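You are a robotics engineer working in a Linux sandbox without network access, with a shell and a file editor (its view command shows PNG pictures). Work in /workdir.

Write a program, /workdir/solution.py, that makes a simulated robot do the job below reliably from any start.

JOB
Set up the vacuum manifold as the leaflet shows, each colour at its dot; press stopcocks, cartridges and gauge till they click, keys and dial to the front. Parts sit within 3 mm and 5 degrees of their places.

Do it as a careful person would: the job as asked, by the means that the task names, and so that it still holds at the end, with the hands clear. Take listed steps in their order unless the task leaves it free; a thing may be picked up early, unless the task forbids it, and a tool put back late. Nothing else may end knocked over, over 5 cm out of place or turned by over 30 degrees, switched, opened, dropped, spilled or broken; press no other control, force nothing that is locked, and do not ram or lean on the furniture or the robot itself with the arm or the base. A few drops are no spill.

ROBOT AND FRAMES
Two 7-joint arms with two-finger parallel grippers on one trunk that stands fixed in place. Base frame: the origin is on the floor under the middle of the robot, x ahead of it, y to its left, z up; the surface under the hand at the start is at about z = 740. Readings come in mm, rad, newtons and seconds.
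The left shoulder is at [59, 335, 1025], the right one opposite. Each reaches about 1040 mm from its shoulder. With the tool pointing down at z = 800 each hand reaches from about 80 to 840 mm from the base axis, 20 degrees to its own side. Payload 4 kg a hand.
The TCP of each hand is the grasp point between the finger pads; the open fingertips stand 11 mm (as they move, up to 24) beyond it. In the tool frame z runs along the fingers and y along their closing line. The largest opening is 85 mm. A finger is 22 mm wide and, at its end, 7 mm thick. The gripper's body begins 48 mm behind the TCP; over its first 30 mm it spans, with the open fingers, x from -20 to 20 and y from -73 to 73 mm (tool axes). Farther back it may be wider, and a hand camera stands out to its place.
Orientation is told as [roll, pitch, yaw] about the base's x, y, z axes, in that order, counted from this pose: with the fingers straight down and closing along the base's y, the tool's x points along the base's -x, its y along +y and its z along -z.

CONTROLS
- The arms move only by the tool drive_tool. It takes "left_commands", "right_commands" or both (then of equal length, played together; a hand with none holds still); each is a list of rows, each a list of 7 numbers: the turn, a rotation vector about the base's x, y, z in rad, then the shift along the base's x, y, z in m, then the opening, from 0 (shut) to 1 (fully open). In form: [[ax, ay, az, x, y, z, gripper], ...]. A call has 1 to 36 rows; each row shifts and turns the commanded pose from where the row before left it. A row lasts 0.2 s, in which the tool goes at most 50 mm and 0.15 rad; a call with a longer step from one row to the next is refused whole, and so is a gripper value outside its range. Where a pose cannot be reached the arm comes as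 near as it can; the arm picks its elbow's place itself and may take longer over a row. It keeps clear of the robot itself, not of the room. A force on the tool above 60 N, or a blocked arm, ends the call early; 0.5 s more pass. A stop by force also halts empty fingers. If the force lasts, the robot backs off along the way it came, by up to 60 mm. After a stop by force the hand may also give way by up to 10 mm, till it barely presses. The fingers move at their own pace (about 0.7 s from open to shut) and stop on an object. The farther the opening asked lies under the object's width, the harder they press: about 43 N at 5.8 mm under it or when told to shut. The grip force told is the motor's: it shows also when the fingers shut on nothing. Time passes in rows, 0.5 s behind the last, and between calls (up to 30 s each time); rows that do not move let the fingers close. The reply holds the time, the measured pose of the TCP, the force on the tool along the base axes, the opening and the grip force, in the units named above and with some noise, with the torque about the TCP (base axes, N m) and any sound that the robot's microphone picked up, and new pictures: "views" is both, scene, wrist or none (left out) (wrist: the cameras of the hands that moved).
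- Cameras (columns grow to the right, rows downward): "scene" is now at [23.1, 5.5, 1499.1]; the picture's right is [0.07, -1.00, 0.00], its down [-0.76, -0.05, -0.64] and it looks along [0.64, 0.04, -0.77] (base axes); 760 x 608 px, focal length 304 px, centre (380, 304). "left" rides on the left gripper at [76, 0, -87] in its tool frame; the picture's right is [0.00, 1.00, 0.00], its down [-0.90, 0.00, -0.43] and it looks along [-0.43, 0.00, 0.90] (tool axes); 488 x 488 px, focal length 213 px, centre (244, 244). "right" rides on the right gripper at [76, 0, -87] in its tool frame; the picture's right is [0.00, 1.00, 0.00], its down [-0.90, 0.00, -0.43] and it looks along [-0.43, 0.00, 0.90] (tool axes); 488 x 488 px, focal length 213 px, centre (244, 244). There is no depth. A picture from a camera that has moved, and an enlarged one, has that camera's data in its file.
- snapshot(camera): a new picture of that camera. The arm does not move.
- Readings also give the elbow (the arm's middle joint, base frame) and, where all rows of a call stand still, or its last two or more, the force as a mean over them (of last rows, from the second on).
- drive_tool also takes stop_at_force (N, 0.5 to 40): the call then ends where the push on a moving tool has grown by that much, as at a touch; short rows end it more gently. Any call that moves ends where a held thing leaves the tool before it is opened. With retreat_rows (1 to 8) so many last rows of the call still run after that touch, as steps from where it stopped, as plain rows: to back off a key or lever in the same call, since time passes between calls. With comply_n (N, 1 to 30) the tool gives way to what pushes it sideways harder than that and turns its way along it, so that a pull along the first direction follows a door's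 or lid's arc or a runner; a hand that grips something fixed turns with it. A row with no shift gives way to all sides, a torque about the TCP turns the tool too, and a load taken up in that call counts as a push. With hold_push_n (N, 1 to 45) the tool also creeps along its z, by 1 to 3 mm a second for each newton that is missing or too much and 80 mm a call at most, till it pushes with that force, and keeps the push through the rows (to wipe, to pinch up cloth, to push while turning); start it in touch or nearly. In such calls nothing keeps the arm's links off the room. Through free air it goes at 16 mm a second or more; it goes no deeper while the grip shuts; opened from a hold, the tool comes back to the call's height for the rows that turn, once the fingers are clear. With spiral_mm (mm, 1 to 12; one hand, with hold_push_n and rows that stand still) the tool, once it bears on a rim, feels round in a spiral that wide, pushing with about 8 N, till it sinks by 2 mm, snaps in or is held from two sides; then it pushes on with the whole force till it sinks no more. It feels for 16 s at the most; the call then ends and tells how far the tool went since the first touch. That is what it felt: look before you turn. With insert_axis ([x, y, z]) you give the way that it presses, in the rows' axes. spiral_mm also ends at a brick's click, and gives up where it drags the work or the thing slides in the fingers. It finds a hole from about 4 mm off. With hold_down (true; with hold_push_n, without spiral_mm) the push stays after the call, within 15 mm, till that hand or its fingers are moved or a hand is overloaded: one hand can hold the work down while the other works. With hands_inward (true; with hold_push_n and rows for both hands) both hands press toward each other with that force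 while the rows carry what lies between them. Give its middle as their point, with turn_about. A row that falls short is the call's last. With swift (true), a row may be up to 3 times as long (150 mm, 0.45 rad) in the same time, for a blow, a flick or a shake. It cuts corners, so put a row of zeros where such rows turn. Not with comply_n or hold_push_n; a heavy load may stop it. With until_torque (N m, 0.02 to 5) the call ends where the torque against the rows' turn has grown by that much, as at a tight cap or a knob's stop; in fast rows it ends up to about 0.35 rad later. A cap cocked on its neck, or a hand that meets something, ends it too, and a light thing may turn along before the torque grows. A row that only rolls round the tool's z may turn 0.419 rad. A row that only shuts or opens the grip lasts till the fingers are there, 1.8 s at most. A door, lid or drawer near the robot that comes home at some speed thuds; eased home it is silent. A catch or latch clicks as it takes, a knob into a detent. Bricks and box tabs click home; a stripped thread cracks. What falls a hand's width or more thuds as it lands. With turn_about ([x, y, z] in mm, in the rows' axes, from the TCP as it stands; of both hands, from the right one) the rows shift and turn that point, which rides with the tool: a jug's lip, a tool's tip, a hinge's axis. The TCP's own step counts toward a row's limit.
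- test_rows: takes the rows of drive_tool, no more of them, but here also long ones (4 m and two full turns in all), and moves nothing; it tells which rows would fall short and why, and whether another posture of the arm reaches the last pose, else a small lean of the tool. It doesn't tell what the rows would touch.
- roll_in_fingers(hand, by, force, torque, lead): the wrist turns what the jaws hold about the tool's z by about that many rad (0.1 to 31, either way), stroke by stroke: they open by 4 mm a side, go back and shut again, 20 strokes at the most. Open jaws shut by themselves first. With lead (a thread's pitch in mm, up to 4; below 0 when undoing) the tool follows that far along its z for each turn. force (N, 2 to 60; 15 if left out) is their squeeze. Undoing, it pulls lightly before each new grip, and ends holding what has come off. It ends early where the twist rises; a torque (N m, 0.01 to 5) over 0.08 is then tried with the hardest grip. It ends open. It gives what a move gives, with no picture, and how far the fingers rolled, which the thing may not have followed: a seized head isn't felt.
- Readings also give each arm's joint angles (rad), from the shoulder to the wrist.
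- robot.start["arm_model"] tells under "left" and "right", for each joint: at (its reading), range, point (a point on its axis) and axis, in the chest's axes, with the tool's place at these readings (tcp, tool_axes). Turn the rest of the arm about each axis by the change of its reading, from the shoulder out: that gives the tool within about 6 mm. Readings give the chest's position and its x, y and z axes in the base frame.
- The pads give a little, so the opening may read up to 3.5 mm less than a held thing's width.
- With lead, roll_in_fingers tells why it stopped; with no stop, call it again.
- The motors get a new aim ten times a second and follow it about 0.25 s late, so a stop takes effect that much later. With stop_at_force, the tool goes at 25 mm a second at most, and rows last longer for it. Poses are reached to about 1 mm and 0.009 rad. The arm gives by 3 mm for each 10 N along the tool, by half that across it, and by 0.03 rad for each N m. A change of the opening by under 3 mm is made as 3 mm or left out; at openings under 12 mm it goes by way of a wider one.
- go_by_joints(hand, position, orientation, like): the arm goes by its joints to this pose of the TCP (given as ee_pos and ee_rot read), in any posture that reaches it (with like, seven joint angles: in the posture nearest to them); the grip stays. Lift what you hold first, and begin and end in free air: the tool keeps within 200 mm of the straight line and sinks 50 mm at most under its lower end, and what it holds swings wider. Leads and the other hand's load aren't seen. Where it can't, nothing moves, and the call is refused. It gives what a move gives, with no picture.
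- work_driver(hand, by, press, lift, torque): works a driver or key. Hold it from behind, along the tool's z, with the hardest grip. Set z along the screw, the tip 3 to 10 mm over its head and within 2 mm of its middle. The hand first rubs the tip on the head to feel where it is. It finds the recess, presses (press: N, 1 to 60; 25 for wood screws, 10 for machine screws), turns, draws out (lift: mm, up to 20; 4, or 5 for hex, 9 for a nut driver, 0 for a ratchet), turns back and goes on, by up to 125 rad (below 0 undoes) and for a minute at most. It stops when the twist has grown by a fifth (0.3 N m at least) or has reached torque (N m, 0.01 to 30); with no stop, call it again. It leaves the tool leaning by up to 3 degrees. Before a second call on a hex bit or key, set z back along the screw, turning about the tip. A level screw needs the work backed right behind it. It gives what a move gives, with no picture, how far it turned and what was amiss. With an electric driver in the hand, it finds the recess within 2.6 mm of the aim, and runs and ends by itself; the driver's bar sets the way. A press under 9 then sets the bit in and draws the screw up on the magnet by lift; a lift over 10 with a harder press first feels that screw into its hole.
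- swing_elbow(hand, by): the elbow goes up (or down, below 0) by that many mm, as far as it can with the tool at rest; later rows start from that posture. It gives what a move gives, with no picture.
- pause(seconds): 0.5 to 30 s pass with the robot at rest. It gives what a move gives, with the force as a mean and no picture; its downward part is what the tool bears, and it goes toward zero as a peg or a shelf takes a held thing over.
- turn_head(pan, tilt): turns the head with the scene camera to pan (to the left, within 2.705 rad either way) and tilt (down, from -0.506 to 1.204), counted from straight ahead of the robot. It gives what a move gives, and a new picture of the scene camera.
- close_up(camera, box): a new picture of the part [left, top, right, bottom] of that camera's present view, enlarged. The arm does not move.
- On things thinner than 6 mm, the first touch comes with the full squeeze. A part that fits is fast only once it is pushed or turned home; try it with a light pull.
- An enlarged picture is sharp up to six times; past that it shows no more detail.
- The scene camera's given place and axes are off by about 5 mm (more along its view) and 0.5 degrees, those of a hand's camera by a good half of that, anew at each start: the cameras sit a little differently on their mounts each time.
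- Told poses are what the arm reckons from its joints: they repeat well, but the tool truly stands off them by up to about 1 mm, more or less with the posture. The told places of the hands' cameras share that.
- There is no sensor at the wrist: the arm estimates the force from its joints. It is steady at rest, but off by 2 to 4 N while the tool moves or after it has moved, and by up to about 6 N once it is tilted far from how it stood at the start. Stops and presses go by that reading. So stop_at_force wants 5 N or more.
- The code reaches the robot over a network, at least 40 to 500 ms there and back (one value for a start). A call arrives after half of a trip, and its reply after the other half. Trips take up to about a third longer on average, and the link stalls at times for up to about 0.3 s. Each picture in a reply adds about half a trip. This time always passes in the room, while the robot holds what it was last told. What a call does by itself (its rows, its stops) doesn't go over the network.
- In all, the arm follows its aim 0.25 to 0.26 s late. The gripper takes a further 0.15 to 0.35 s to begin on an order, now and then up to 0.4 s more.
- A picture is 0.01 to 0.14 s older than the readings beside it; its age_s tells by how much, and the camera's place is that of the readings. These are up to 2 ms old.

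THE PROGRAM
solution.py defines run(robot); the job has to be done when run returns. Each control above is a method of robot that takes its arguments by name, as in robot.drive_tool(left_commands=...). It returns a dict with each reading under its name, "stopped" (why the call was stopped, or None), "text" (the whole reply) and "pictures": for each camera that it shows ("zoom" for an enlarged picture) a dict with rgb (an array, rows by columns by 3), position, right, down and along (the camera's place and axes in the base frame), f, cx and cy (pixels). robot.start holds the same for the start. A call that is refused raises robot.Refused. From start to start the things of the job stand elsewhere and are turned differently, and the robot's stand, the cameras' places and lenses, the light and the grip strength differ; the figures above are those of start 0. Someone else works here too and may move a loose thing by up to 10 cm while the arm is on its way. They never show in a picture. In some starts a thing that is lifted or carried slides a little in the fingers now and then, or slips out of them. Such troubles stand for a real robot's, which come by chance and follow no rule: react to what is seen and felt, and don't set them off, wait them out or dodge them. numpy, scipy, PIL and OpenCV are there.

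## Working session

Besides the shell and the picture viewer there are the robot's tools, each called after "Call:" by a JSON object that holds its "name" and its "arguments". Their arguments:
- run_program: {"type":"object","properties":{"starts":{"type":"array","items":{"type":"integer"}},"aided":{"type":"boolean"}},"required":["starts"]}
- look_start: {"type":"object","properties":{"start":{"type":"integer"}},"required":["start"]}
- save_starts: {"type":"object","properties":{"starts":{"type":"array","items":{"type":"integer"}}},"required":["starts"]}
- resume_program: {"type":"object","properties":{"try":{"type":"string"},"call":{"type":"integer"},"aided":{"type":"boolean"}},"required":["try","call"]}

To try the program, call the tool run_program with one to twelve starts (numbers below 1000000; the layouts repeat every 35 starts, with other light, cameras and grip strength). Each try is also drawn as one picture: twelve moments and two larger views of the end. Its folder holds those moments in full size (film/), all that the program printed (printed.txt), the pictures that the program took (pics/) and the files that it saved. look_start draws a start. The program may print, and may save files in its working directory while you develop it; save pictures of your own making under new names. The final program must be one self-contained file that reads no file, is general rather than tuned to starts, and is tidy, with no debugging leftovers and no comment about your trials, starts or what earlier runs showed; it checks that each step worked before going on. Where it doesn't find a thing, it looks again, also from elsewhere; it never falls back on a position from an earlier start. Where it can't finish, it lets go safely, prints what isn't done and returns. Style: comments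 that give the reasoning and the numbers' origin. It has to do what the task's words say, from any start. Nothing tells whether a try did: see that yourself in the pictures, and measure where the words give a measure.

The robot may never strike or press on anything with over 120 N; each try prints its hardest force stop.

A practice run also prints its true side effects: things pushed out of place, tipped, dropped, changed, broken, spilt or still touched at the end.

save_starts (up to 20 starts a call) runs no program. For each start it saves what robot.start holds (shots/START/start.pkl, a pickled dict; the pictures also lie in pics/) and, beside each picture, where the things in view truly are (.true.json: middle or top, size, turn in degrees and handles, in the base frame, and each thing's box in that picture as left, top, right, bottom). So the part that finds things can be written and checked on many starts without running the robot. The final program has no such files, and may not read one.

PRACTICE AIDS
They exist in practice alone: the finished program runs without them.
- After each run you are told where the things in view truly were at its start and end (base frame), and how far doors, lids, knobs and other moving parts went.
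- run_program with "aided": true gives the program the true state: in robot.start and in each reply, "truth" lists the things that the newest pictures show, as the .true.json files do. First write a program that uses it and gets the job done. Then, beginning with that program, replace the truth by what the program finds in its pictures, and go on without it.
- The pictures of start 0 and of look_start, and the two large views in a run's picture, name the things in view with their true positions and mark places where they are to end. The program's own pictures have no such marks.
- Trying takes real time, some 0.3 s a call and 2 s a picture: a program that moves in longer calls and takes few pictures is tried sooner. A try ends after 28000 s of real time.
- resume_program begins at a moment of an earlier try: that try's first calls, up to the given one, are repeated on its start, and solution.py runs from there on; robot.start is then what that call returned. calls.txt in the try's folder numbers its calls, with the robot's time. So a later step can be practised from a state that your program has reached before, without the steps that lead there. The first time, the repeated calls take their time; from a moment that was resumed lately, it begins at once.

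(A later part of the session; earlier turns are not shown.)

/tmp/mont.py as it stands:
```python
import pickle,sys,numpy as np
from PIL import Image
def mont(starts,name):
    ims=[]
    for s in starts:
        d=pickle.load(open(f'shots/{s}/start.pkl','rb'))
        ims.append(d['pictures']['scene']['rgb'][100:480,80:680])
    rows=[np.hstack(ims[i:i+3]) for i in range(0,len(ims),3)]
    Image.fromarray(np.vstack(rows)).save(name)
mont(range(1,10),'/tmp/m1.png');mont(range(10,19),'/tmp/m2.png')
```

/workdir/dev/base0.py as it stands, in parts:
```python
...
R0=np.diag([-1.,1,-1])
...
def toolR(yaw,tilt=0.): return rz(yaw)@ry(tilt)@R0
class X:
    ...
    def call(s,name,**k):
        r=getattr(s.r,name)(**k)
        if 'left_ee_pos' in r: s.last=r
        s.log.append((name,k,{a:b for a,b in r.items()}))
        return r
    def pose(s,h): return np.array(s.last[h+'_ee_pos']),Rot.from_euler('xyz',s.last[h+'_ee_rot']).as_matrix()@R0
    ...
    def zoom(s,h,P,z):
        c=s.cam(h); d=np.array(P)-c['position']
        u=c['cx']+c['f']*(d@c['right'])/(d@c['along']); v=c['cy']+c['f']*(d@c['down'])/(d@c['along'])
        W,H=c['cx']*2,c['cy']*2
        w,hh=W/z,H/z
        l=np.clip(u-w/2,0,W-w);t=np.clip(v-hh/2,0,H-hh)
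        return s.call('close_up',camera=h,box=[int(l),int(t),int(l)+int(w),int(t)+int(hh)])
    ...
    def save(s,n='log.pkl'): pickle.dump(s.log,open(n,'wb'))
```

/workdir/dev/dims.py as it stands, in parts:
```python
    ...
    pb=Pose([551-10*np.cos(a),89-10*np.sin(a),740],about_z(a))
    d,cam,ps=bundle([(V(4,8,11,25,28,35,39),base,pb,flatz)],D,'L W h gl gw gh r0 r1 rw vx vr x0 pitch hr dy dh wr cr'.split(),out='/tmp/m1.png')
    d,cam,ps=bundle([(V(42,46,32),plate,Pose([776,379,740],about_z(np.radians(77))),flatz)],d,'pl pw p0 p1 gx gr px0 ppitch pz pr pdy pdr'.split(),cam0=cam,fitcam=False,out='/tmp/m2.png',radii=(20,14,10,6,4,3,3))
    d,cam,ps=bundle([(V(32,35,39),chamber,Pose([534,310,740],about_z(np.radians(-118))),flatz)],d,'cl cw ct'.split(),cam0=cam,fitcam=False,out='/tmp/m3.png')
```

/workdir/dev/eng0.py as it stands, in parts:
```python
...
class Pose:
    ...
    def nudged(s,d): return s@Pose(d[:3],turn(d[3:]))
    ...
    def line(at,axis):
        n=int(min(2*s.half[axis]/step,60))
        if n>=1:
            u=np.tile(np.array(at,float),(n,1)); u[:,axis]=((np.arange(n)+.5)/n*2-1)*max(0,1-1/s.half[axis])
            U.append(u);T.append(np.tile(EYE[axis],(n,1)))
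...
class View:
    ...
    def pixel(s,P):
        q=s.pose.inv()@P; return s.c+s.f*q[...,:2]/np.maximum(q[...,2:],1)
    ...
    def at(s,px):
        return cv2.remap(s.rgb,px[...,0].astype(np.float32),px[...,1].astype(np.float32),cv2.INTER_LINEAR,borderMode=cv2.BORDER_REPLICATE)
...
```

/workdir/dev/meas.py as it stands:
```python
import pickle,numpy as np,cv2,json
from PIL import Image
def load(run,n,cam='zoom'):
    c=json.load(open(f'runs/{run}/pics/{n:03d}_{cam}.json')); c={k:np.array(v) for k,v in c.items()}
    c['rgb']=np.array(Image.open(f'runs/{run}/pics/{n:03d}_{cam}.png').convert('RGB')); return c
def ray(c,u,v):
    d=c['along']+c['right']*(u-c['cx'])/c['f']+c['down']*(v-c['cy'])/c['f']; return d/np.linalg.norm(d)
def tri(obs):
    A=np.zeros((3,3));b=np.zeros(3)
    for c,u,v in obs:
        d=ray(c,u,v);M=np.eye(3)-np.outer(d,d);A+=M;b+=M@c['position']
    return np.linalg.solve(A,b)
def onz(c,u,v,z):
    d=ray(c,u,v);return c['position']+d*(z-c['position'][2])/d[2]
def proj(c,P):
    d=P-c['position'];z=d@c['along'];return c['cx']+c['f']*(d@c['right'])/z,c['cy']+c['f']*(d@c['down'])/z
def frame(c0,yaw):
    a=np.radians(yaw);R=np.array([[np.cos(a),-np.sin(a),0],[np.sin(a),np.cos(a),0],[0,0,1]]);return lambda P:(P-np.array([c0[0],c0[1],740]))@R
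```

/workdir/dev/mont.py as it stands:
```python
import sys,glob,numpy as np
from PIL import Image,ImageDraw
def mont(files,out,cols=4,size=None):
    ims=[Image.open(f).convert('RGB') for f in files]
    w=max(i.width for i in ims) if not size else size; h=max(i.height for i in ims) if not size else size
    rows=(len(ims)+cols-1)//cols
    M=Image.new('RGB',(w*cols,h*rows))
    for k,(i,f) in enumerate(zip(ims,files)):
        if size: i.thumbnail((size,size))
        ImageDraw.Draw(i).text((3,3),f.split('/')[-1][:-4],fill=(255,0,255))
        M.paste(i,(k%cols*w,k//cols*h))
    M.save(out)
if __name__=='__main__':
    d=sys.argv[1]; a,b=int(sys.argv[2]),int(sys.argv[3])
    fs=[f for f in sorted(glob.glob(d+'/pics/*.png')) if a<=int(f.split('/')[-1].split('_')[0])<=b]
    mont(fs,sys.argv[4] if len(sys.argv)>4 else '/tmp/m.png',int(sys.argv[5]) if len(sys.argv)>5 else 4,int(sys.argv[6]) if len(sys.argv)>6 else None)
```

View /tmp/m.png

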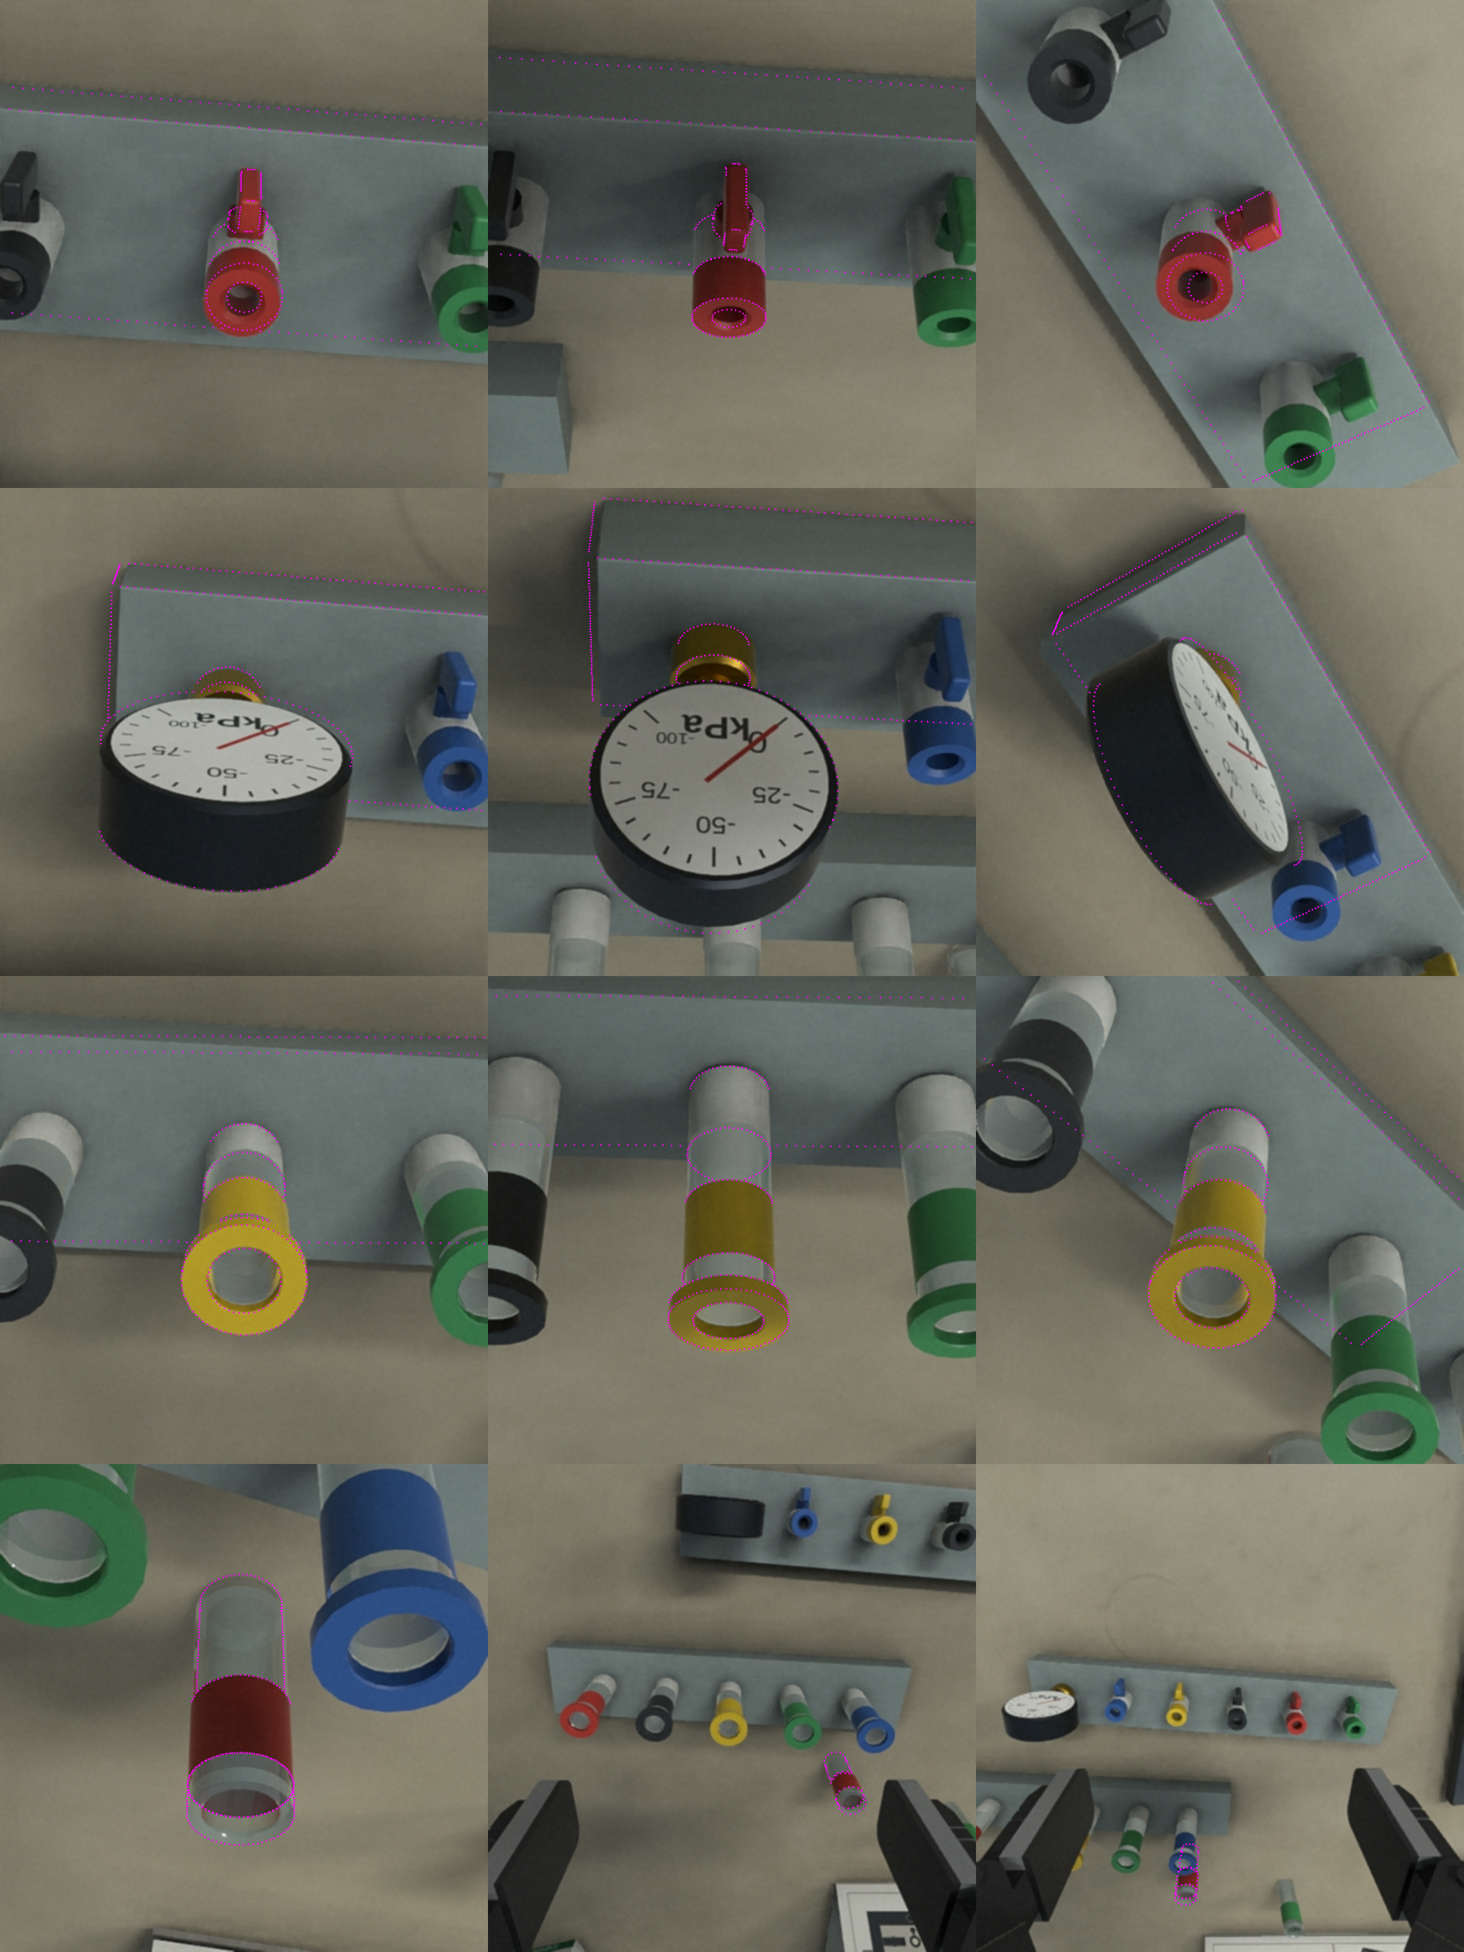

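```bash
cd /workdir; cat > dev/base1.py <<'EOF'
class Y(X):
    "tracks the commanded pose"
    def __init__(s,robot):
        super().__init__(robot); s.cmd={h:s.pose(h) for h in('left','right')}
    def show(s,h,r,tag=''):
        extra=[l for l in r['text'].split('\n') if not any(l.startswith(k) for k in('left','right','chest','head','clock'))]
        print(tag,h,'at',r[h+'_ee_pos'],r[h+'_ee_rot'],'F',r[h+'_contact_force'],'w',r[h+'_grip_width'],r[h+'_grip_force'],r['stopped'],'t',r['clock'],extra)
    def move(s,h,p=None,R=None,grip=None,step=40,d=None,tail=0,**k):
        p0,Ra=s.cmd[h]
        if grip is not None: s.grip[h]=grip/85
        if R is None: R=Ra
        if d is not None: p=p0+d
        if p is None: p=p0
        w=Rot.from_matrix(R@Ra.T).as_rotvec(); d=np.array(p,float)-p0
        n=int(max(1,np.ceil(np.linalg.norm(d)/step),np.ceil(np.linalg.norm(w)/0.14)))
        rows=[[*(w/n),*(d/n/1000),s.grip[h]]]*n+[[0]*6+[s.grip[h]]]*tail
        for i in range(0,len(rows),36):
            r=s.call('drive_tool',**{h+'_commands':rows[i:i+36]},views='none',**k)
            if r['stopped']: break
        s.cmd[h]=s.pose(h) if (r['stopped'] or 'hold_push_n' in k) else (np.array(p,float),R)
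        s.show(h,r,str(np.round(p,1)))
        return r
    def joints(s,h,p,R,**k):
        e=Rot.from_matrix(R@R0).as_euler('xyz')
        r=s.call('go_by_joints',hand=h,position=list(map(float,p)),orientation=list(map(float,e)),**k)
        s.cmd[h]=(np.array(p,float),R); s.show(h,r,'J'); print(r[h+'_joint angles']); return r
    def look(s,h,P,yaw,dist,tilt,**k):
        R=toolR(yaw,tilt); s.joints(h,np.array(P)-dist*(R@[-.431,0,.902])-R@[76,0,-87],R,**k)
EOF
cat dev/base0.py dev/base1.py > solution.py; cat >> solution.py <<'EOF'
def run(robot):
    x=Y(robot)
    try:
        Q=np.array([560,-20,980.]); y0=np.radians(-4.5)
        x.move('left',[450,300,1000])
        x.look('left',Q-[0,0,10],-np.pi/2,260,-1.125)
        h='right'
        x.move(h,[520,-100,990])
        x.move(h,Q,toolR(0)); x.zoom('left',Q+[0,0,60],1.2)
        for w in (85,58,30,14):
            x.move(h,Q,toolR(-np.pi/2),grip=w,tail=4); x.zoom('left',Q+[0,0,30],2.2); x.call('snapshot',camera=h)
        for P,z,w,zz in (([607,-95.5],790,32,5),([593,-263.5],812,60,4),([703,-261.3],806,36,4),([769,-178.5],795,40,4)):
            x.move(h,[*P,880],toolR(y0),grip=w)
            x.zoom(h,[*P,775],5)
            x.move(h,[*P,z],step=20)
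            x.move(h,grip=0)
            x.zoom(h,[*P,z-25],3)
            x.move(h,d=[0,0,3],step=1); x.move(h,d=[0,0,12],step=3)
            x.move(h,[*P,900])
            x.move(h,Q,toolR(0)); x.zoom('left',Q-[0,0,25],zz); x.zoom(h,Q-[0,0,25],3)
            x.move(h,Q,toolR(-np.pi/2)); x.zoom('left',Q-[0,0,25],zz)
            x.move(h,[*P,900],toolR(y0))
            x.move(h,[*P,z+16])
            x.move(h,[*P,z-3],step=3,stop_at_force=8)
            x.move(h,grip=w)
            x.move(h,[*P,880]);x.zoom(h,[*P,775],5)
    finally:
        x.save()
EOF
```

```text
(no output)
```

Call:
{"name": "run_program", "arguments": {"starts": [0], "aided": true}}

```text
start 0: the program ran to its end; ended at 123 s after 93 calls; force stops 0; side effects: none; picture: runs/005_start0/film.png
truly, at the start (base frame, mm): manifold base middle [551.0, 89.0, 759.0], turned -172.0 degrees; red catch vial middle [768.0, -178.0, 766.0], turned -8.0 degrees; yellow catch vial middle [843.0, 216.0, 766.0], turned -2.0 degrees; green catch vial middle [815.0, -82.0, 766.0], turned -72.0 degrees; blue catch vial middle [746.0, 172.0, 766.0], turned -84.0 degrees; black catch vial middle [768.0, 107.0, 766.0], turned 121.0 degrees; glass chamber middle [534.0, 310.0, 775.0], turned -118.0 degrees; manifold top plate middle [776.0, 379.0, 754.0], turned 77.0 degrees; red luer stopcock middle [602.0, -95.0, 765.0], turned -95.0 degrees; red silica cartridge middle [697.0, -345.0, 780.0], turned -94.0 degrees; yellow luer stopcock middle [595.0, -179.0, 765.0], turned -95.0 degrees; yellow silica cartridge middle [702.0, -261.0, 780.0], turned -94.0 degrees; green luer stopcock middle [606.0, -54.0, 765.0], turned -95.0 degrees; green silica cartridge middle [705.0, -219.0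, 780.0], turned -94.0 degrees; blue luer stopcock middle [592.0, -221.0, 765.0], turned -95.0 degrees; blue silica cartridge middle [707.0, -177.0, 780.0], turned -94.0 degrees
truly, at the end (base frame, mm): manifold base middle [551.0, 89.0, 759.0], turned -172.0 degrees; red catch vial middle [768.0, -186.0, 766.0], turned -5.0 degrees; yellow catch vial middle [843.0, 216.0, 766.0], turned -2.0 degrees; green catch vial middle [815.0, -82.0, 766.0], turned -72.0 degrees; blue catch vial middle [746.0, 172.0, 766.0], turned -84.0 degrees; black catch vial middle [768.0, 107.0, 766.0], turned 121.0 degrees; glass chamber middle [534.0, 310.0, 775.0], turned -118.0 degrees; manifold top plate middle [776.0, 379.0, 754.0], turned 77.0 degrees; red luer stopcock middle [603.0, -95.0, 765.0], turned -95.0 degrees; red silica cartridge middle [697.0, -345.0, 780.0], turned -94.0 degrees; yellow luer stopcock middle [595.0, -179.0, 765.0], turned -95.0 degrees; yellow silica cartridge middle [702.0, -261.0, 780.0], turned -94.0 degrees; green luer stopcock middle [606.0, -53.0, 765.0], turned -95.0 degrees; green silica cartridge middle [705.0, -219.0, 780.0], turned -93.0 degrees; blue luer stopcock middle [592.0, -221.0, 765.0], turned -95.0 degrees; blue silica cartridge middle [707.0, -177.0, 780.0], turned -94.0 degrees
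 0.0] w 20.5 42.8 None t 83.2 []
[560. -20. 980.] right at [559.0, -20.3, 981.5] [0.002, 0.003, 0.0] F [-2.3, 0.4, 0.2] w 20.5 43.0 None t 85.4 []
[560. -20. 980.] right at [560.0, -19.6, 982.2] [0.01, 0.003, -1.569] F [-1.8, 0.3, -0.1] w 20.5 42.6 None t 88.6 []
[ 703.  -261.3  900. ] right at [702.9, -260.5, 900.2] [0.005, 0.005, -0.077] F [-1.8, 0.9, 0.5] w 20.5 42.8 None t 91.5 []
[ 703.  -261.3  822. ] right at [702.4, -261.2, 822.5] [0.003, 0.003, -0.08] F [-0.6, -1.2, 1.1] w 20.5 42.7 None t 92.7 []
[ 703.  -261.3  803. ] right at [703.1, -261.3, 807.4] [0.002, 0.003, -0.08] F [-2.4, -0.1, 6.2] w 20.5 43.1 None t 94.6 []
[ 703.  -261.3  803. ] right at [703.0, -261.3, 807.3] [0.003, 0.003, -0.08] F [-1.0, 0.1, 1.6] w 35.8 0.1 None t 96.2 []
[ 703.  -261.3  880. ] right at [703.1, -261.1, 880.5] [0.003, 0.003, -0.08] F [-2.2, 0.9, 1.2] w 35.8 0.0 None t 98.0 []
[ 769.  -178.5  880. ] right at [762.7, -186.0, 881.2] [0.009, -0.002, -0.078] F [-1.0, -0.4, 1.4] w 40.0 0.0 None t 99.8 []
[ 769.  -178.5  795. ] right at [762.5, -184.7, 795.5] [0.009, -0.002, -0.078] F [-1.0, -0.5, 0.8] w 40.0 0.0 None t 102.3 []
[ 769.  -178.5  795. ] right at [762.5, -184.8, 795.5] [0.009, -0.002, -0.078] F [-1.0, -0.6, 0.8] w 17.3 42.2 None t 103.7 []
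[ 769.  -178.5  798. ] right at [762.6, -185.9, 798.1] [0.009, -0.002, -0.078] F [-1.2, -0.6, 1.2] w 17.3 42.9 None t 105.8 []
[ 769.  -178.5  810. ] right at [762.0, -185.7, 810.6] [0.009, -0.002, -0.078] F [-0.8, -1.3, -0.1] w 17.3 42.9 None t 107.1 []
[ 769.  -178.5  900. ] right at [760.0, -185.6, 899.5] [0.003, -0.009, -0.078] F [-0.9, -1.2, 2.2] w 17.3 42.8 None t 108.5 []
[560. -20. 980.] right at [552.2, -27.7, 980.2] [-0.002, 0.0, 0.002] F [-1.6, 0.6, 1.3] w 17.3 42.7 None t 110.9 []
[560. -20. 980.] right at [552.6, -27.2, 980.1] [0.003, -0.004, -1.571] F [-0.5, -0.9, 1.4] w 17.3 43.5 None t 114.1 []
[ 769.  -178.5  900. ] right at [760.4, -186.5, 899.3] [0.009, -0.009, -0.082] F [-1.3, -0.2, 1.1] w 17.3 43.0 None t 117.3 []
[ 769.  -178.5  811. ] right at [762.0, -186.2, 811.1] [0.005, -0.005, -0.082] F [-1.3, 0.4, 1.2] w 17.3 42.8 None t 118.6 []
[ 769.  -178.5  792. ] right at [762.4, -185.4, 794.5] [0.005, -0.009, -0.082] F [-1.8, 0.1, 5.9] w 17.3 42.8 None t 120.8 []
[ 769.  -178.5  792. ] right at [761.6, -185.5, 791.9] [0.003, 0.0, -0.073] F [-0.7, -0.2, 1.4] w 40.0 0.2 None t 122.1 []
[ 769.  -178.5  880. ] right at [762.0, -185.4, 879.2] [0.005, 0.0, -0.073] F [-1.5, 0.4, 0.6] w 40.0 0.0 None t 123.4 []
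```

```bash
cd /workdir; cut -c1-300 runs/005_start0/printed.txt;  python3 dev/mont.py runs/005_start0 1 999 /tmp/m.png 6 325
```

```text
[ 450  300 1000] left at [449.3, 300.2, 1000.4] [-0.002, -0.002, -0.002] F [2.7, 0.5, -0.1] w 85.1 0.1 None t 1.5 []
J left at [559.7, 129.0, 1001.4] [0.009, -1.124, -1.576] F [-1.2, -0.1, -0.4] w 85.1 0.1 None t 12.7 []
[-0.14, 0.702, 0.028, 1.606, -1.148, 1.395, -0.831]
[ 520 -100  990] right at [519.9, -99.7, 989.9] [-0.003, 0.0, -0.002] F [-0.4, 0.5, 1.2] w 85.1 0.0 None t 14.1 []
[560. -20. 980.] right at [560.1, -19.7, 980.0] [-0.001, 0.0, 0.0] F [-1.0, -1.0, 1.3] w 85.1 0.0 None t 15.3 []
[560. -20. 980.] right at [560.0, -19.9, 979.8] [0.002, -0.002, -1.573] F [-1.2, 0.7, 1.4] w 85.1 0.1 None t 19.2 []
[560. -20. 980.] right at [559.9, -19.9, 979.8] [0.002, -0.002, -1.573] F [-1.2, 0.7, 1.4] w 58.2 0.0 None t 21.4 []
[560. -20. 980.] right at [559.9, -19.9, 979.8] [0.002, -0.002, -1.573] F [-1.2, 0.7, 1.4] w 30.4 0.1 None t 23.6 []
[560. -20. 980.] right at [559.9, -19.9, 979.8] [0.002, -0.002, -1.573] F [-1.1, 0.7, 1.4] w 14.4 0.1 None t 25.8 []
[607.  -95.5 880. ] right at [606.9, -95.4, 880.0] [-0.002, 0.0, -0.079] F [-1.1, -0.2, 1.9] w 32.3 0.0 None t 28.9 []
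[607.  -95.5 790. ] right at [606.8, -95.4, 789.5] [-0.002, 0.0, -0.08] F [-2.3, 0.4, 0.6] w 32.3 0.0 None t 30.6 []
[607.  -95.5 790. ] right at [606.6, -95.3, 790.6] [-0.002, 0.0, -0.08] F [-2.0, 0.4, 0.8] w 13.4 42.7 None t 31.7 []
[607.  -95.5 793. ] right at [606.8, -95.1, 792.9] [-0.002, 0.0, -0.08] F [-1.7, 0.2, 1.6] w 13.4 43.1 None t 33.0 []
[607.  -95.5 805. ] right at [606.7, -95.8, 805.2] [0.0, 0.0, -0.08] F [0.3, -0.7, 0.7] w 13.4 43.1 None t 34.4 []
[607.  -95.5 900. ] right at [607.0, -95.4, 899.2] [-0.002, 0.002, -0.079] F [-0.6, 0.3, -0.4] w 13.4 42.6 None t 36.3 []
[560. -20. 980.] right at [560.2, -20.8, 980.0] [0.003, 0.002, -0.003] F [-1.4, 1.3, 0.6] w 13.4 42.8 None t 38.2 []
[560. -20. 980.] right at [560.1, -20.3, 980.4] [-0.002, 0.003, -1.571] F [0.0, -1.2, 1.2] w 13.4 42.5 None t 41.4 []
[607.  -95.5 900. ] right at [607.2, -96.7, 899.7] [0.002, 0.003, -0.084] F [-0.1, -0.3, 0.6] w 13.4 42.8 None t 45.1 []
[607.  -95.5 806. ] right at [607.4, -95.3, 806.7] [0.002, 0.002, -0.082] F [-1.7, 0.4, 1.8] w 13.4 42.8 None t 46.2 []
[607.  -95.5 787. ] right at [607.5, -95.7, 790.2] [0.0, 0.002, -0.084] F [-3.6, -0.7, 7.6] w 13.4 42.9 None t 48.2 []
[607.  -95.5 787. ] right at [607.5, -95.8, 790.1] [0.0, 0.003, -0.084] F [-1.6, 0.2, 2.1] w 32.3 0.0 None t 50.0 []
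[607.  -95.5 880. ] right at [607.3, -95.8, 880.5] [0.002, 0.003, -0.084] F [-0.8, -0.3, 0.2] w 32.3 0.1 None t 51.3 []
[ 593.  -263.5  880. ] right at [592.6, -264.1, 880.6] [0.005, 0.003, -0.082] F [-1.5, 0.2, 0.5] w 60.5 0.1 None t 53.0 []
[ 593.  -263.5  812. ] right at [593.3, -263.9, 812.0] [0.0, 0.003, -0.082] F [-0.3, 0.3, 1.3] w 60.5 0.0 None t 54.5 []
[ 593.  -263.5  812. ] right at [592.8, -263.8, 812.5] [0.0, 0.003, -0.082] F [-1.0, 0.1, 1.1] w 43.5 42.2 None t 56.2 []
[ 593.  -263.5  815. ] right at [592.8, -263.7, 814.9] [0.002, 0.003, -0.082] F [-1.2, 0.2, 0.0] w 43.5 42.7 None t 57.5 []
[ 593.  -263.5  827. ] right at [593.5, -263.8, 827.4] [0.0, 0.003, -0.082] F [0.0, 0.0, 1.6] w 43.5 42.6 None t 58.8 []
[ 593.  -263.5  900. ] right at [593.6, -264.1, 898.7] [0.002, 0.003, -0.082] F [0.0, -0.3, -0.7] w 43.5 42.6 None t 60.6 []
[560. -20. 980.] right at [560.5, -20.6, 979.2] [-0.005, 0.002, -0.005] F [-0.8, -0.3, -1.4] w 43.5 43.0 None t 62.5 []
[560. -20. 980.] right at [560.7, -20.5, 978.9] [-0.004, 0.002, -1.569] F [-1.2, 1.0, 1.8] w 43.5 43.1 None t 65.9 []
[ 593.  -263.5  900. ] right at [593.0, -263.9, 898.2] [-0.002, -0.002, -0.082] F [-0.6, -0.8, -0.7] w 43.5 42.2 None t 68.8 []
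[ 593.  -263.5  828. ] right at [593.0, -263.7, 826.6] [-0.004, -0.002, -0.084] F [-1.1, -1.1, 0.7] w 43.5 42.4 None t 69.9 []
[ 593.  -263.5  809. ] right at [593.5, -263.2, 812.3] [-0.004, -0.002, -0.084] F [-1.0, -0.1, 3.1] w 43.5 42.3 stopped in row 7 (right hand): the force on the tool changed by as much as was asked; the commanded pose now lies on the row's line, as far along as the tool got t 72.2 ["stopped in row 7 
[ 593.5 -263.2  812.3] right at [593.5, -263.2, 812.3] [-0.004, -0.002, -0.084] F [-1.0, 0.2, 2.9] w 60.5 0.1 None t 73.5 []
[ 593.  -263.5  880. ] right at [592.8, -264.7, 880.3] [-0.003, -0.004, -0.085] F [-1.1, 0.6, 1.4] w 60.5 0.1 None t 74.5 []
[ 703.  -261.3  880. ] right at [703.1, -261.5, 879.7] [0.007, 0.011, -0.075] F [0.2, -0.8, 1.0] w 36.5 0.1 None t 75.8 []
[ 703.  -261.3  806. ] right at [703.3, -261.6, 807.0] [0.005, 0.004, -0.075] F [-1.5, -0.6, 2.6] w 36.5 0.2 None t 78.1 []
[ 703.  -261.3  806. ] right at [703.4, -261.6, 807.4] [0.005, 0.004, -0.075] F [-1.4, -0.7, 3.0] w 20.5 42.9 None t 79.4 []
[ 703.  -261.3  809. ] right at [703.0, -261.6, 810.6] [0.005, 0.004, -0.075] F [-1.9, -0.9, 2.7] w 20.5 23.8 None t 80.7 []
[ 703.  -261.3  821. ] right at [703.5, -262.0, 822.8] [0.005, 0.004, -0.075] F [-0.7, -1.8, 1.0] w 20.5 42.5 None t 82.1 []
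[ 703.  -261.3  900. ] right at [703.3, -261.7, 901.9] [0.005, 0.004, -0.075] F [-0.9, 0.2, 0.0] w 20.5 42.8 None t 83.2 []
[560. -20. 980.] right at [559.0, -20.3, 981.5] [0.002, 0.003, 0.0] F [-2.3, 0.4, 0.2] w 20.5 43.0 None t 85.4 []
[560. -20. 980.] right at [560.0, -19.6, 982.2] [0.01, 0.003, -1.569] F [-1.8, 0.3, -0.1] w 20.5 42.6 None t 88.6 []
[ 703.  -261.3  900. ] right at [702.9, -260.5, 900.2] [0.005, 0.005, -0.077] F [-1.8, 0.9, 0.5] w 20.5 42.8 None t 91.5 []
[ 703.  -261.3  822. ] right at [702.4, -261.2, 822.5] [0.003, 0.003, -0.08] F [-0.6, -1.2, 1.1] w 20.5 42.7 None t 92.7 []
[ 703.  -261.3  803. ] right at [703.1, -261.3, 807.4] [0.002, 0.003, -0.08] F [-2.4, -0.1, 6.2] w 20.5 43.1 None t 94.6 []
[ 703.  -261.3  803. ] right at [703.0, -261.3, 807.3] [0.003, 0.003, -0.08] F [-1.0, 0.1, 1.6] w 35.8 0.1 None t 96.2 []
[ 703.  -261.3  880. ] right at [703.1, -261.1, 880.5] [0.003, 0.003, -0.08] F [-2.2, 0.9, 1.2] w 35.8 0.0 None t 98.0 []
[ 769.  -178.5  880. ] right at [762.7, -186.0, 881.2] [0.009, -0.002, -0.078] F [-1.0, -0.4, 1.4] w 40.0 0.0 None t 99.8 []
[ 769.  -178.5  795. ] right at [762.5, -184.7, 795.5] [0.009, -0.002, -0.078] F [-1.0, -0.5, 0.8] w 40.0 0.0 None t 102.3 []
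[ 769.  -178.5  795. ] right at [762.5, -184.8, 795.5] [0.009, -0.002, -0.078] F [-1.0, -0.6, 0.8] w 17.3 42.2 None t 103.7 []
[ 769.  -178.5  798. ] right at [762.6, -185.9, 798.1] [0.009, -0.002, -0.078] F [-1.2, -0.6, 1.2] w 17.3 42.9 None t 105.8 []
[ 769.  -178.5  810. ] right at [762.0, -185.7, 810.6] [0.009, -0.002, -0.078] F [-0.8, -1.3, -0.1] w 17.3 42.9 None t 107.1 []
[ 769.  -178.5  900. ] right at [760.0, -185.6, 899.5] [0.003, -0.009, -0.078] F [-0.9, -1.2, 2.2] w 17.3 42.8 None t 108.5 []
[560. -20. 980.] right at [552.2, -27.7, 980.2] [-0.002, 0.0, 0.002] F [-1.6, 0.6, 1.3] w 17.3 42.7 None t 110.9 []
[560. -20. 980.] right at [552.6, -27.2, 980.1] [0.003, -0.004, -1.571] F [-0.5, -0.9, 1.4] w 17.3 43.5 None t 114.1 []
[ 769.  -178.5  900. ] right at [760.4, -186.5, 899.3] [0.009, -0.009, -0.082] F [-1.3, -0.2, 1.1] w 17.3 43.0 None t 117.3 []
[ 769.  -178.5  811. ] right at [762.0, -186.2, 811.1] [0.005, -0.005, -0.082] F [-1.3, 0.4, 1.2] w 17.3 42.8 None t 118.6 []
[ 769.  -178.5  792. ] right at [762.4, -185.4, 794.5] [0.005, -0.009, -0.082] F [-1.8, 0.1, 5.9] w 17.3 42.8 None t 120.8 []
[ 769.  -178.5  792. ] right at [761.6, -185.5, 791.9] [0.003, 0.0, -0.073] F [-0.7, -0.2, 1.4] w 40.0 0.2 None t 122.1 []
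[ 769.  -178.5  880. ] right at [762.0, -185.4, 879.2] [0.005, 0.0, -0.073] F [-1.5, 0.4, 0.6] w 40.0 0.0 None t 123.4 []
```

View /tmp/m.png

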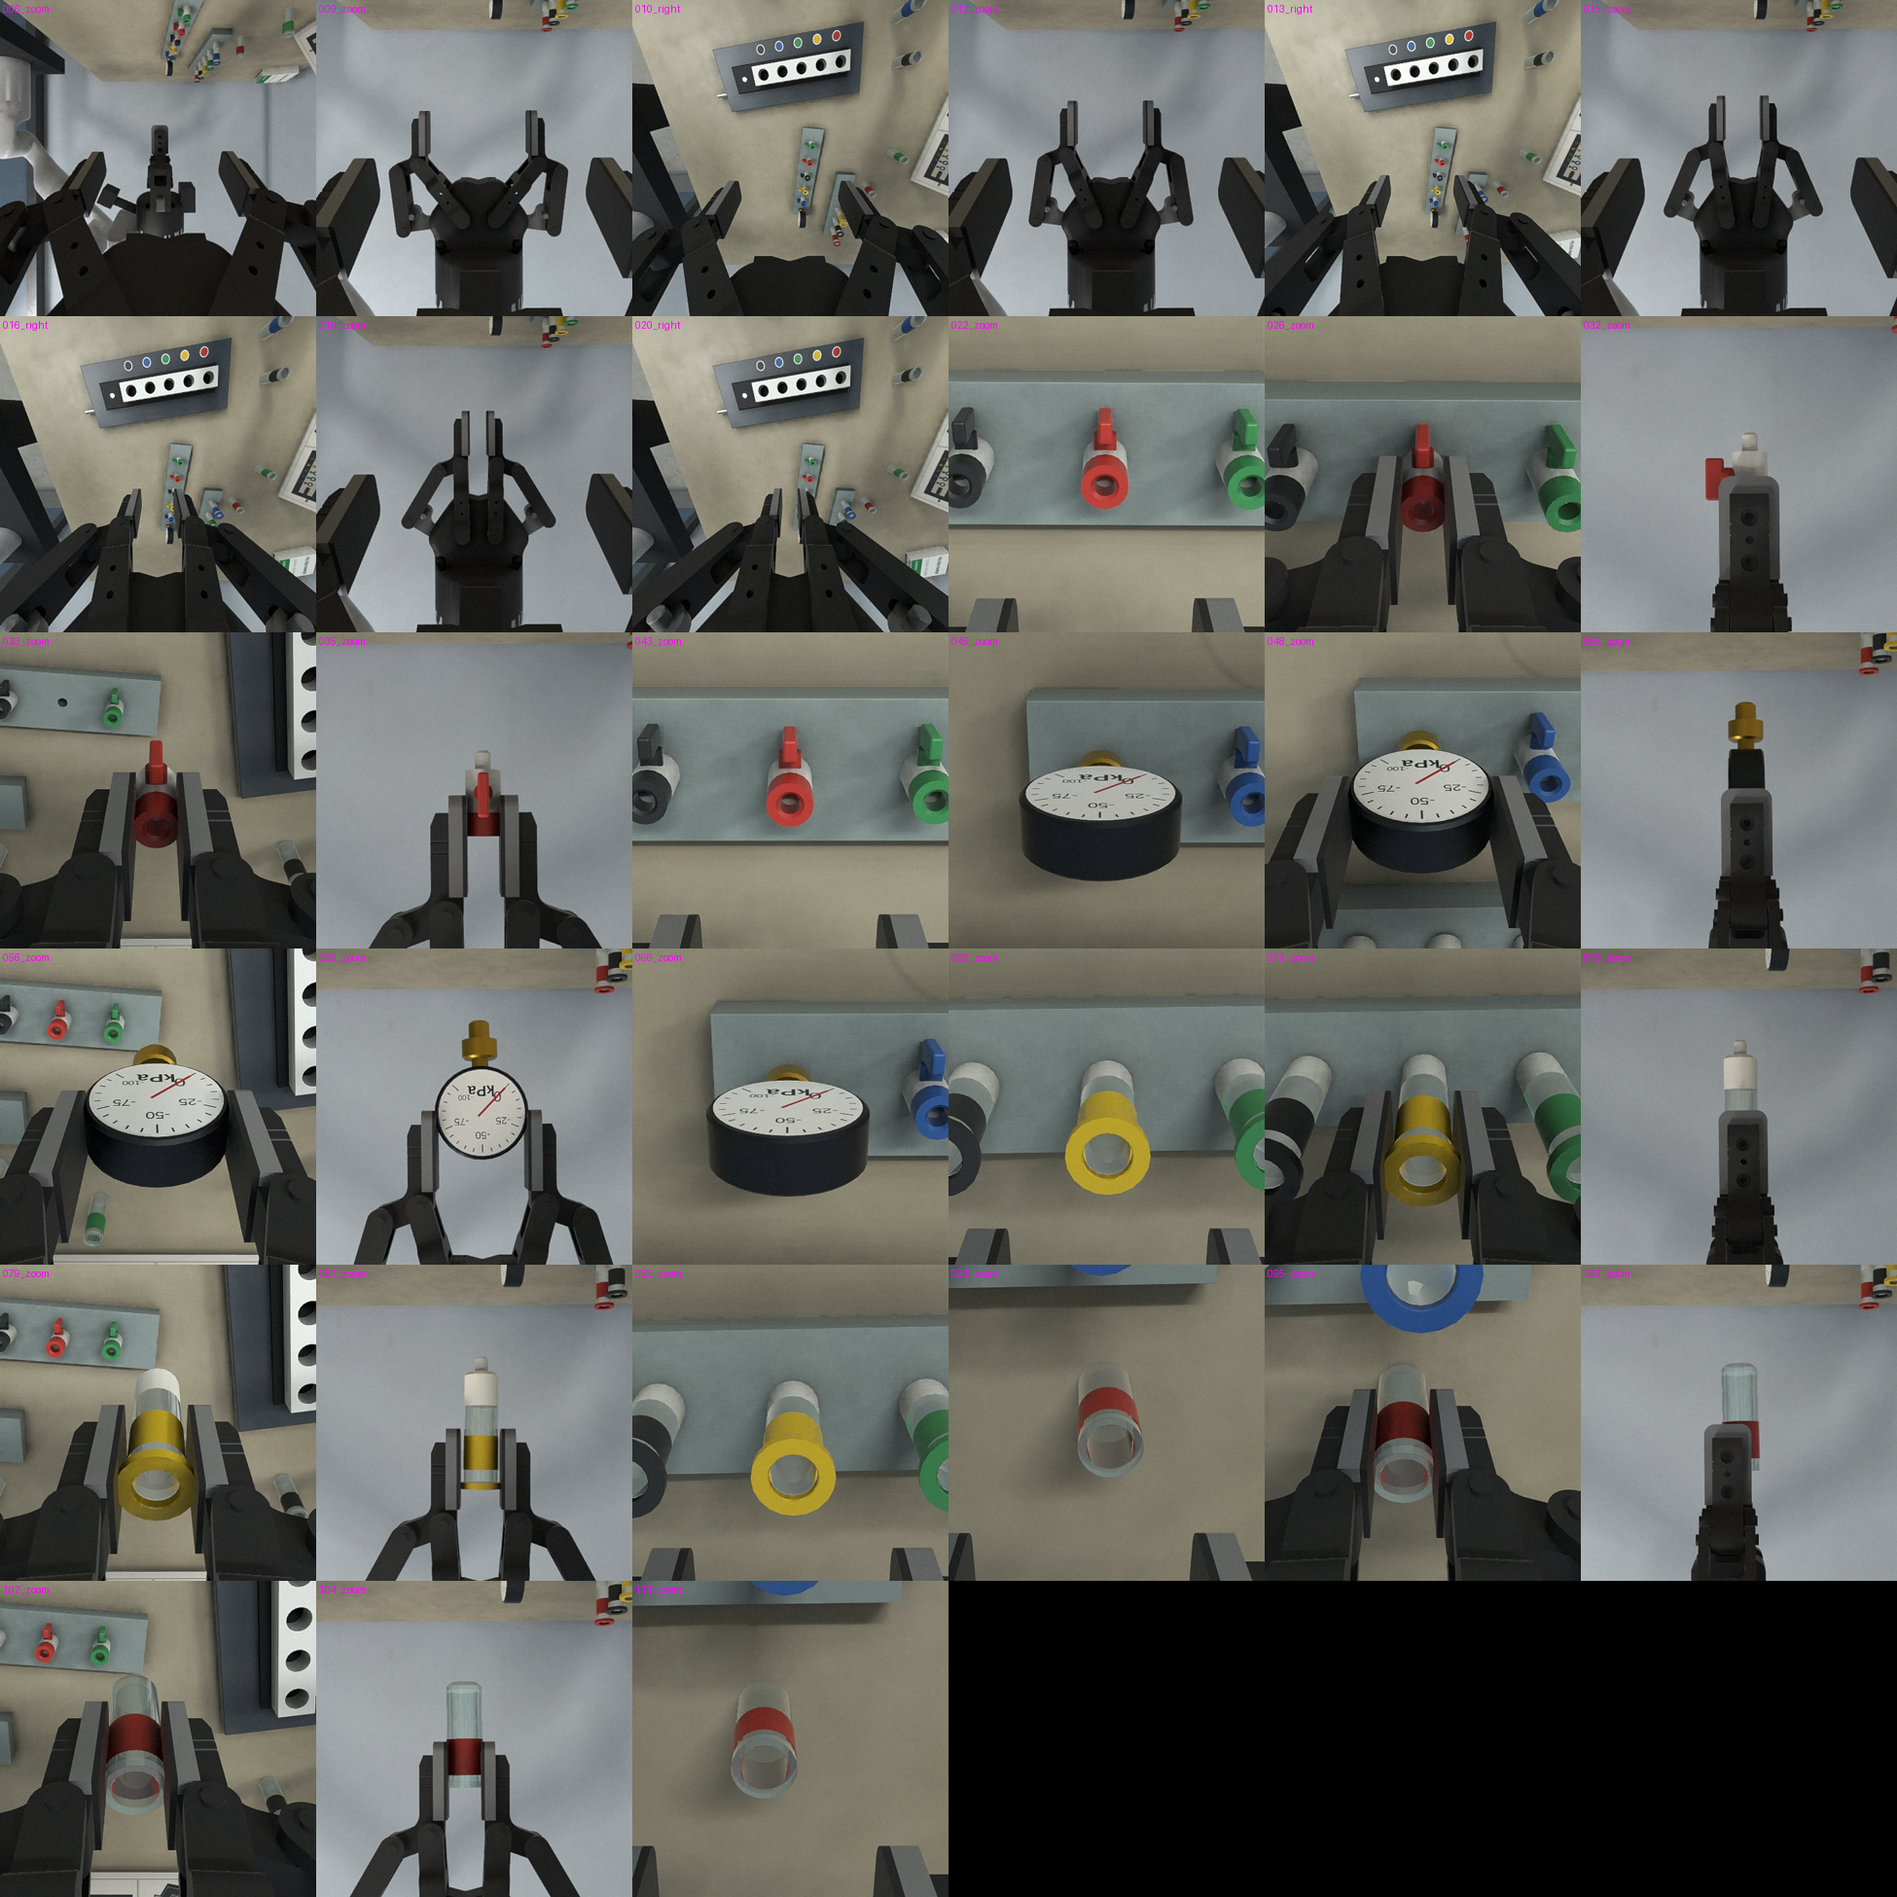

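```bash
cd /workdir; cat > /tmp/rect.py <<'EOF'
import sys;sys.path.insert(0,'dev')
from dims import *
cam=np.r_[-2.45,1.78,-3.48,np.radians([-0.036,-0.047,0.371])]
def rect(n,x0,x1,z0,z1,s,y=-20,grid=5,lab=10):
    v=View(load('005_start0',n)); v.pose=v.told.nudged(cam)
    X,Z=np.meshgrid(np.arange(x0*s,x1*s)/s,np.arange(z1*s,z0*s,-1)/s)
    P=np.stack([560+X,0*X+y,980+Z],-1)
    im=np.clip((v.at(v.pixel(P))/255)**.6*255,0,255).astype(np.uint8); g=im.copy()
    for x in range(x0,x1+1,grid):
        cv2.line(g,(int((x-x0)*s),0),(int((x-x0)*s),9999),(0,255,0) if x%lab==0 else (255,255,255),1)
    for z in range(z0,z1+1,grid):
        cv2.line(g,(0,int((z1-z)*s)),(9999,int((z1-z)*s)),(0,255,0) if z%lab==0 else (255,255,255),1)
    im=cv2.addWeighted(im,.75,g,.25,0)
    for x in range(x0,x1+1,grid):
        if x%lab==0: cv2.putText(im,str(x),(int((x-x0)*s)-8,12),0,.4,(255,0,0))
    for z in range(z0,z1+1,grid):
        if z%lab==0: cv2.putText(im,str(z),(0,int((z1-z)*s)+4),0,.4,(255,0,0))
    return im
Image.fromarray(np.vstack([np.hstack([rect(n,-25,25,-75,10,9) for n in ns]) for ns in ((32,35,54,58),(78,81,101,104))])).save('/tmp/m1.png')
Image.fromarray(np.vstack([np.hstack([rect(n,-100,100,-40,140,3.2,grid=10,lab=20) for n in ns]) for ns in ((9,12,15),(19,6,6))])).save('/tmp/m2.png')
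Image.fromarray(rect(6,-160,100,-40,240,3.2,grid=10,lab=20)).save('/tmp/m3.png')
EOF
python3 /tmp/rect.py
```

```text
Traceback (most recent call last):
  File "/tmp/rect.py", line 19, in <module>
    Image.fromarray(np.vstack([np.hstack([rect(n,-25,25,-75,10,9) for n in ns]) for ns in ((32,35,54,58),(78,81,101,104))])).save('/tmp/m1.png')
                                          ~~~~^^^^^^^^^^^^^^^^^^^
  File "/tmp/rect.py", line 5, in rect
    v=View(load('005_start0',n)); v.pose=v.told.nudged(cam)
           ~~~~^^^^^^^^^^^^^^^^
  File "/workdir/dev/meas.py", line 4, in load
    c=json.load(open(f'runs/{run}/pics/{n:03d}_{cam}.json')); c={k:np.array(v) for k,v in c.items()}
                ~~~~^^^^^^^^^^^^^^^^^^^^^^^^^^^^^^^^^^^^^^^
FileNotFoundError: [Errno 2] No such file or directory: 'runs/005_start0/pics/054_zoom.json'
```

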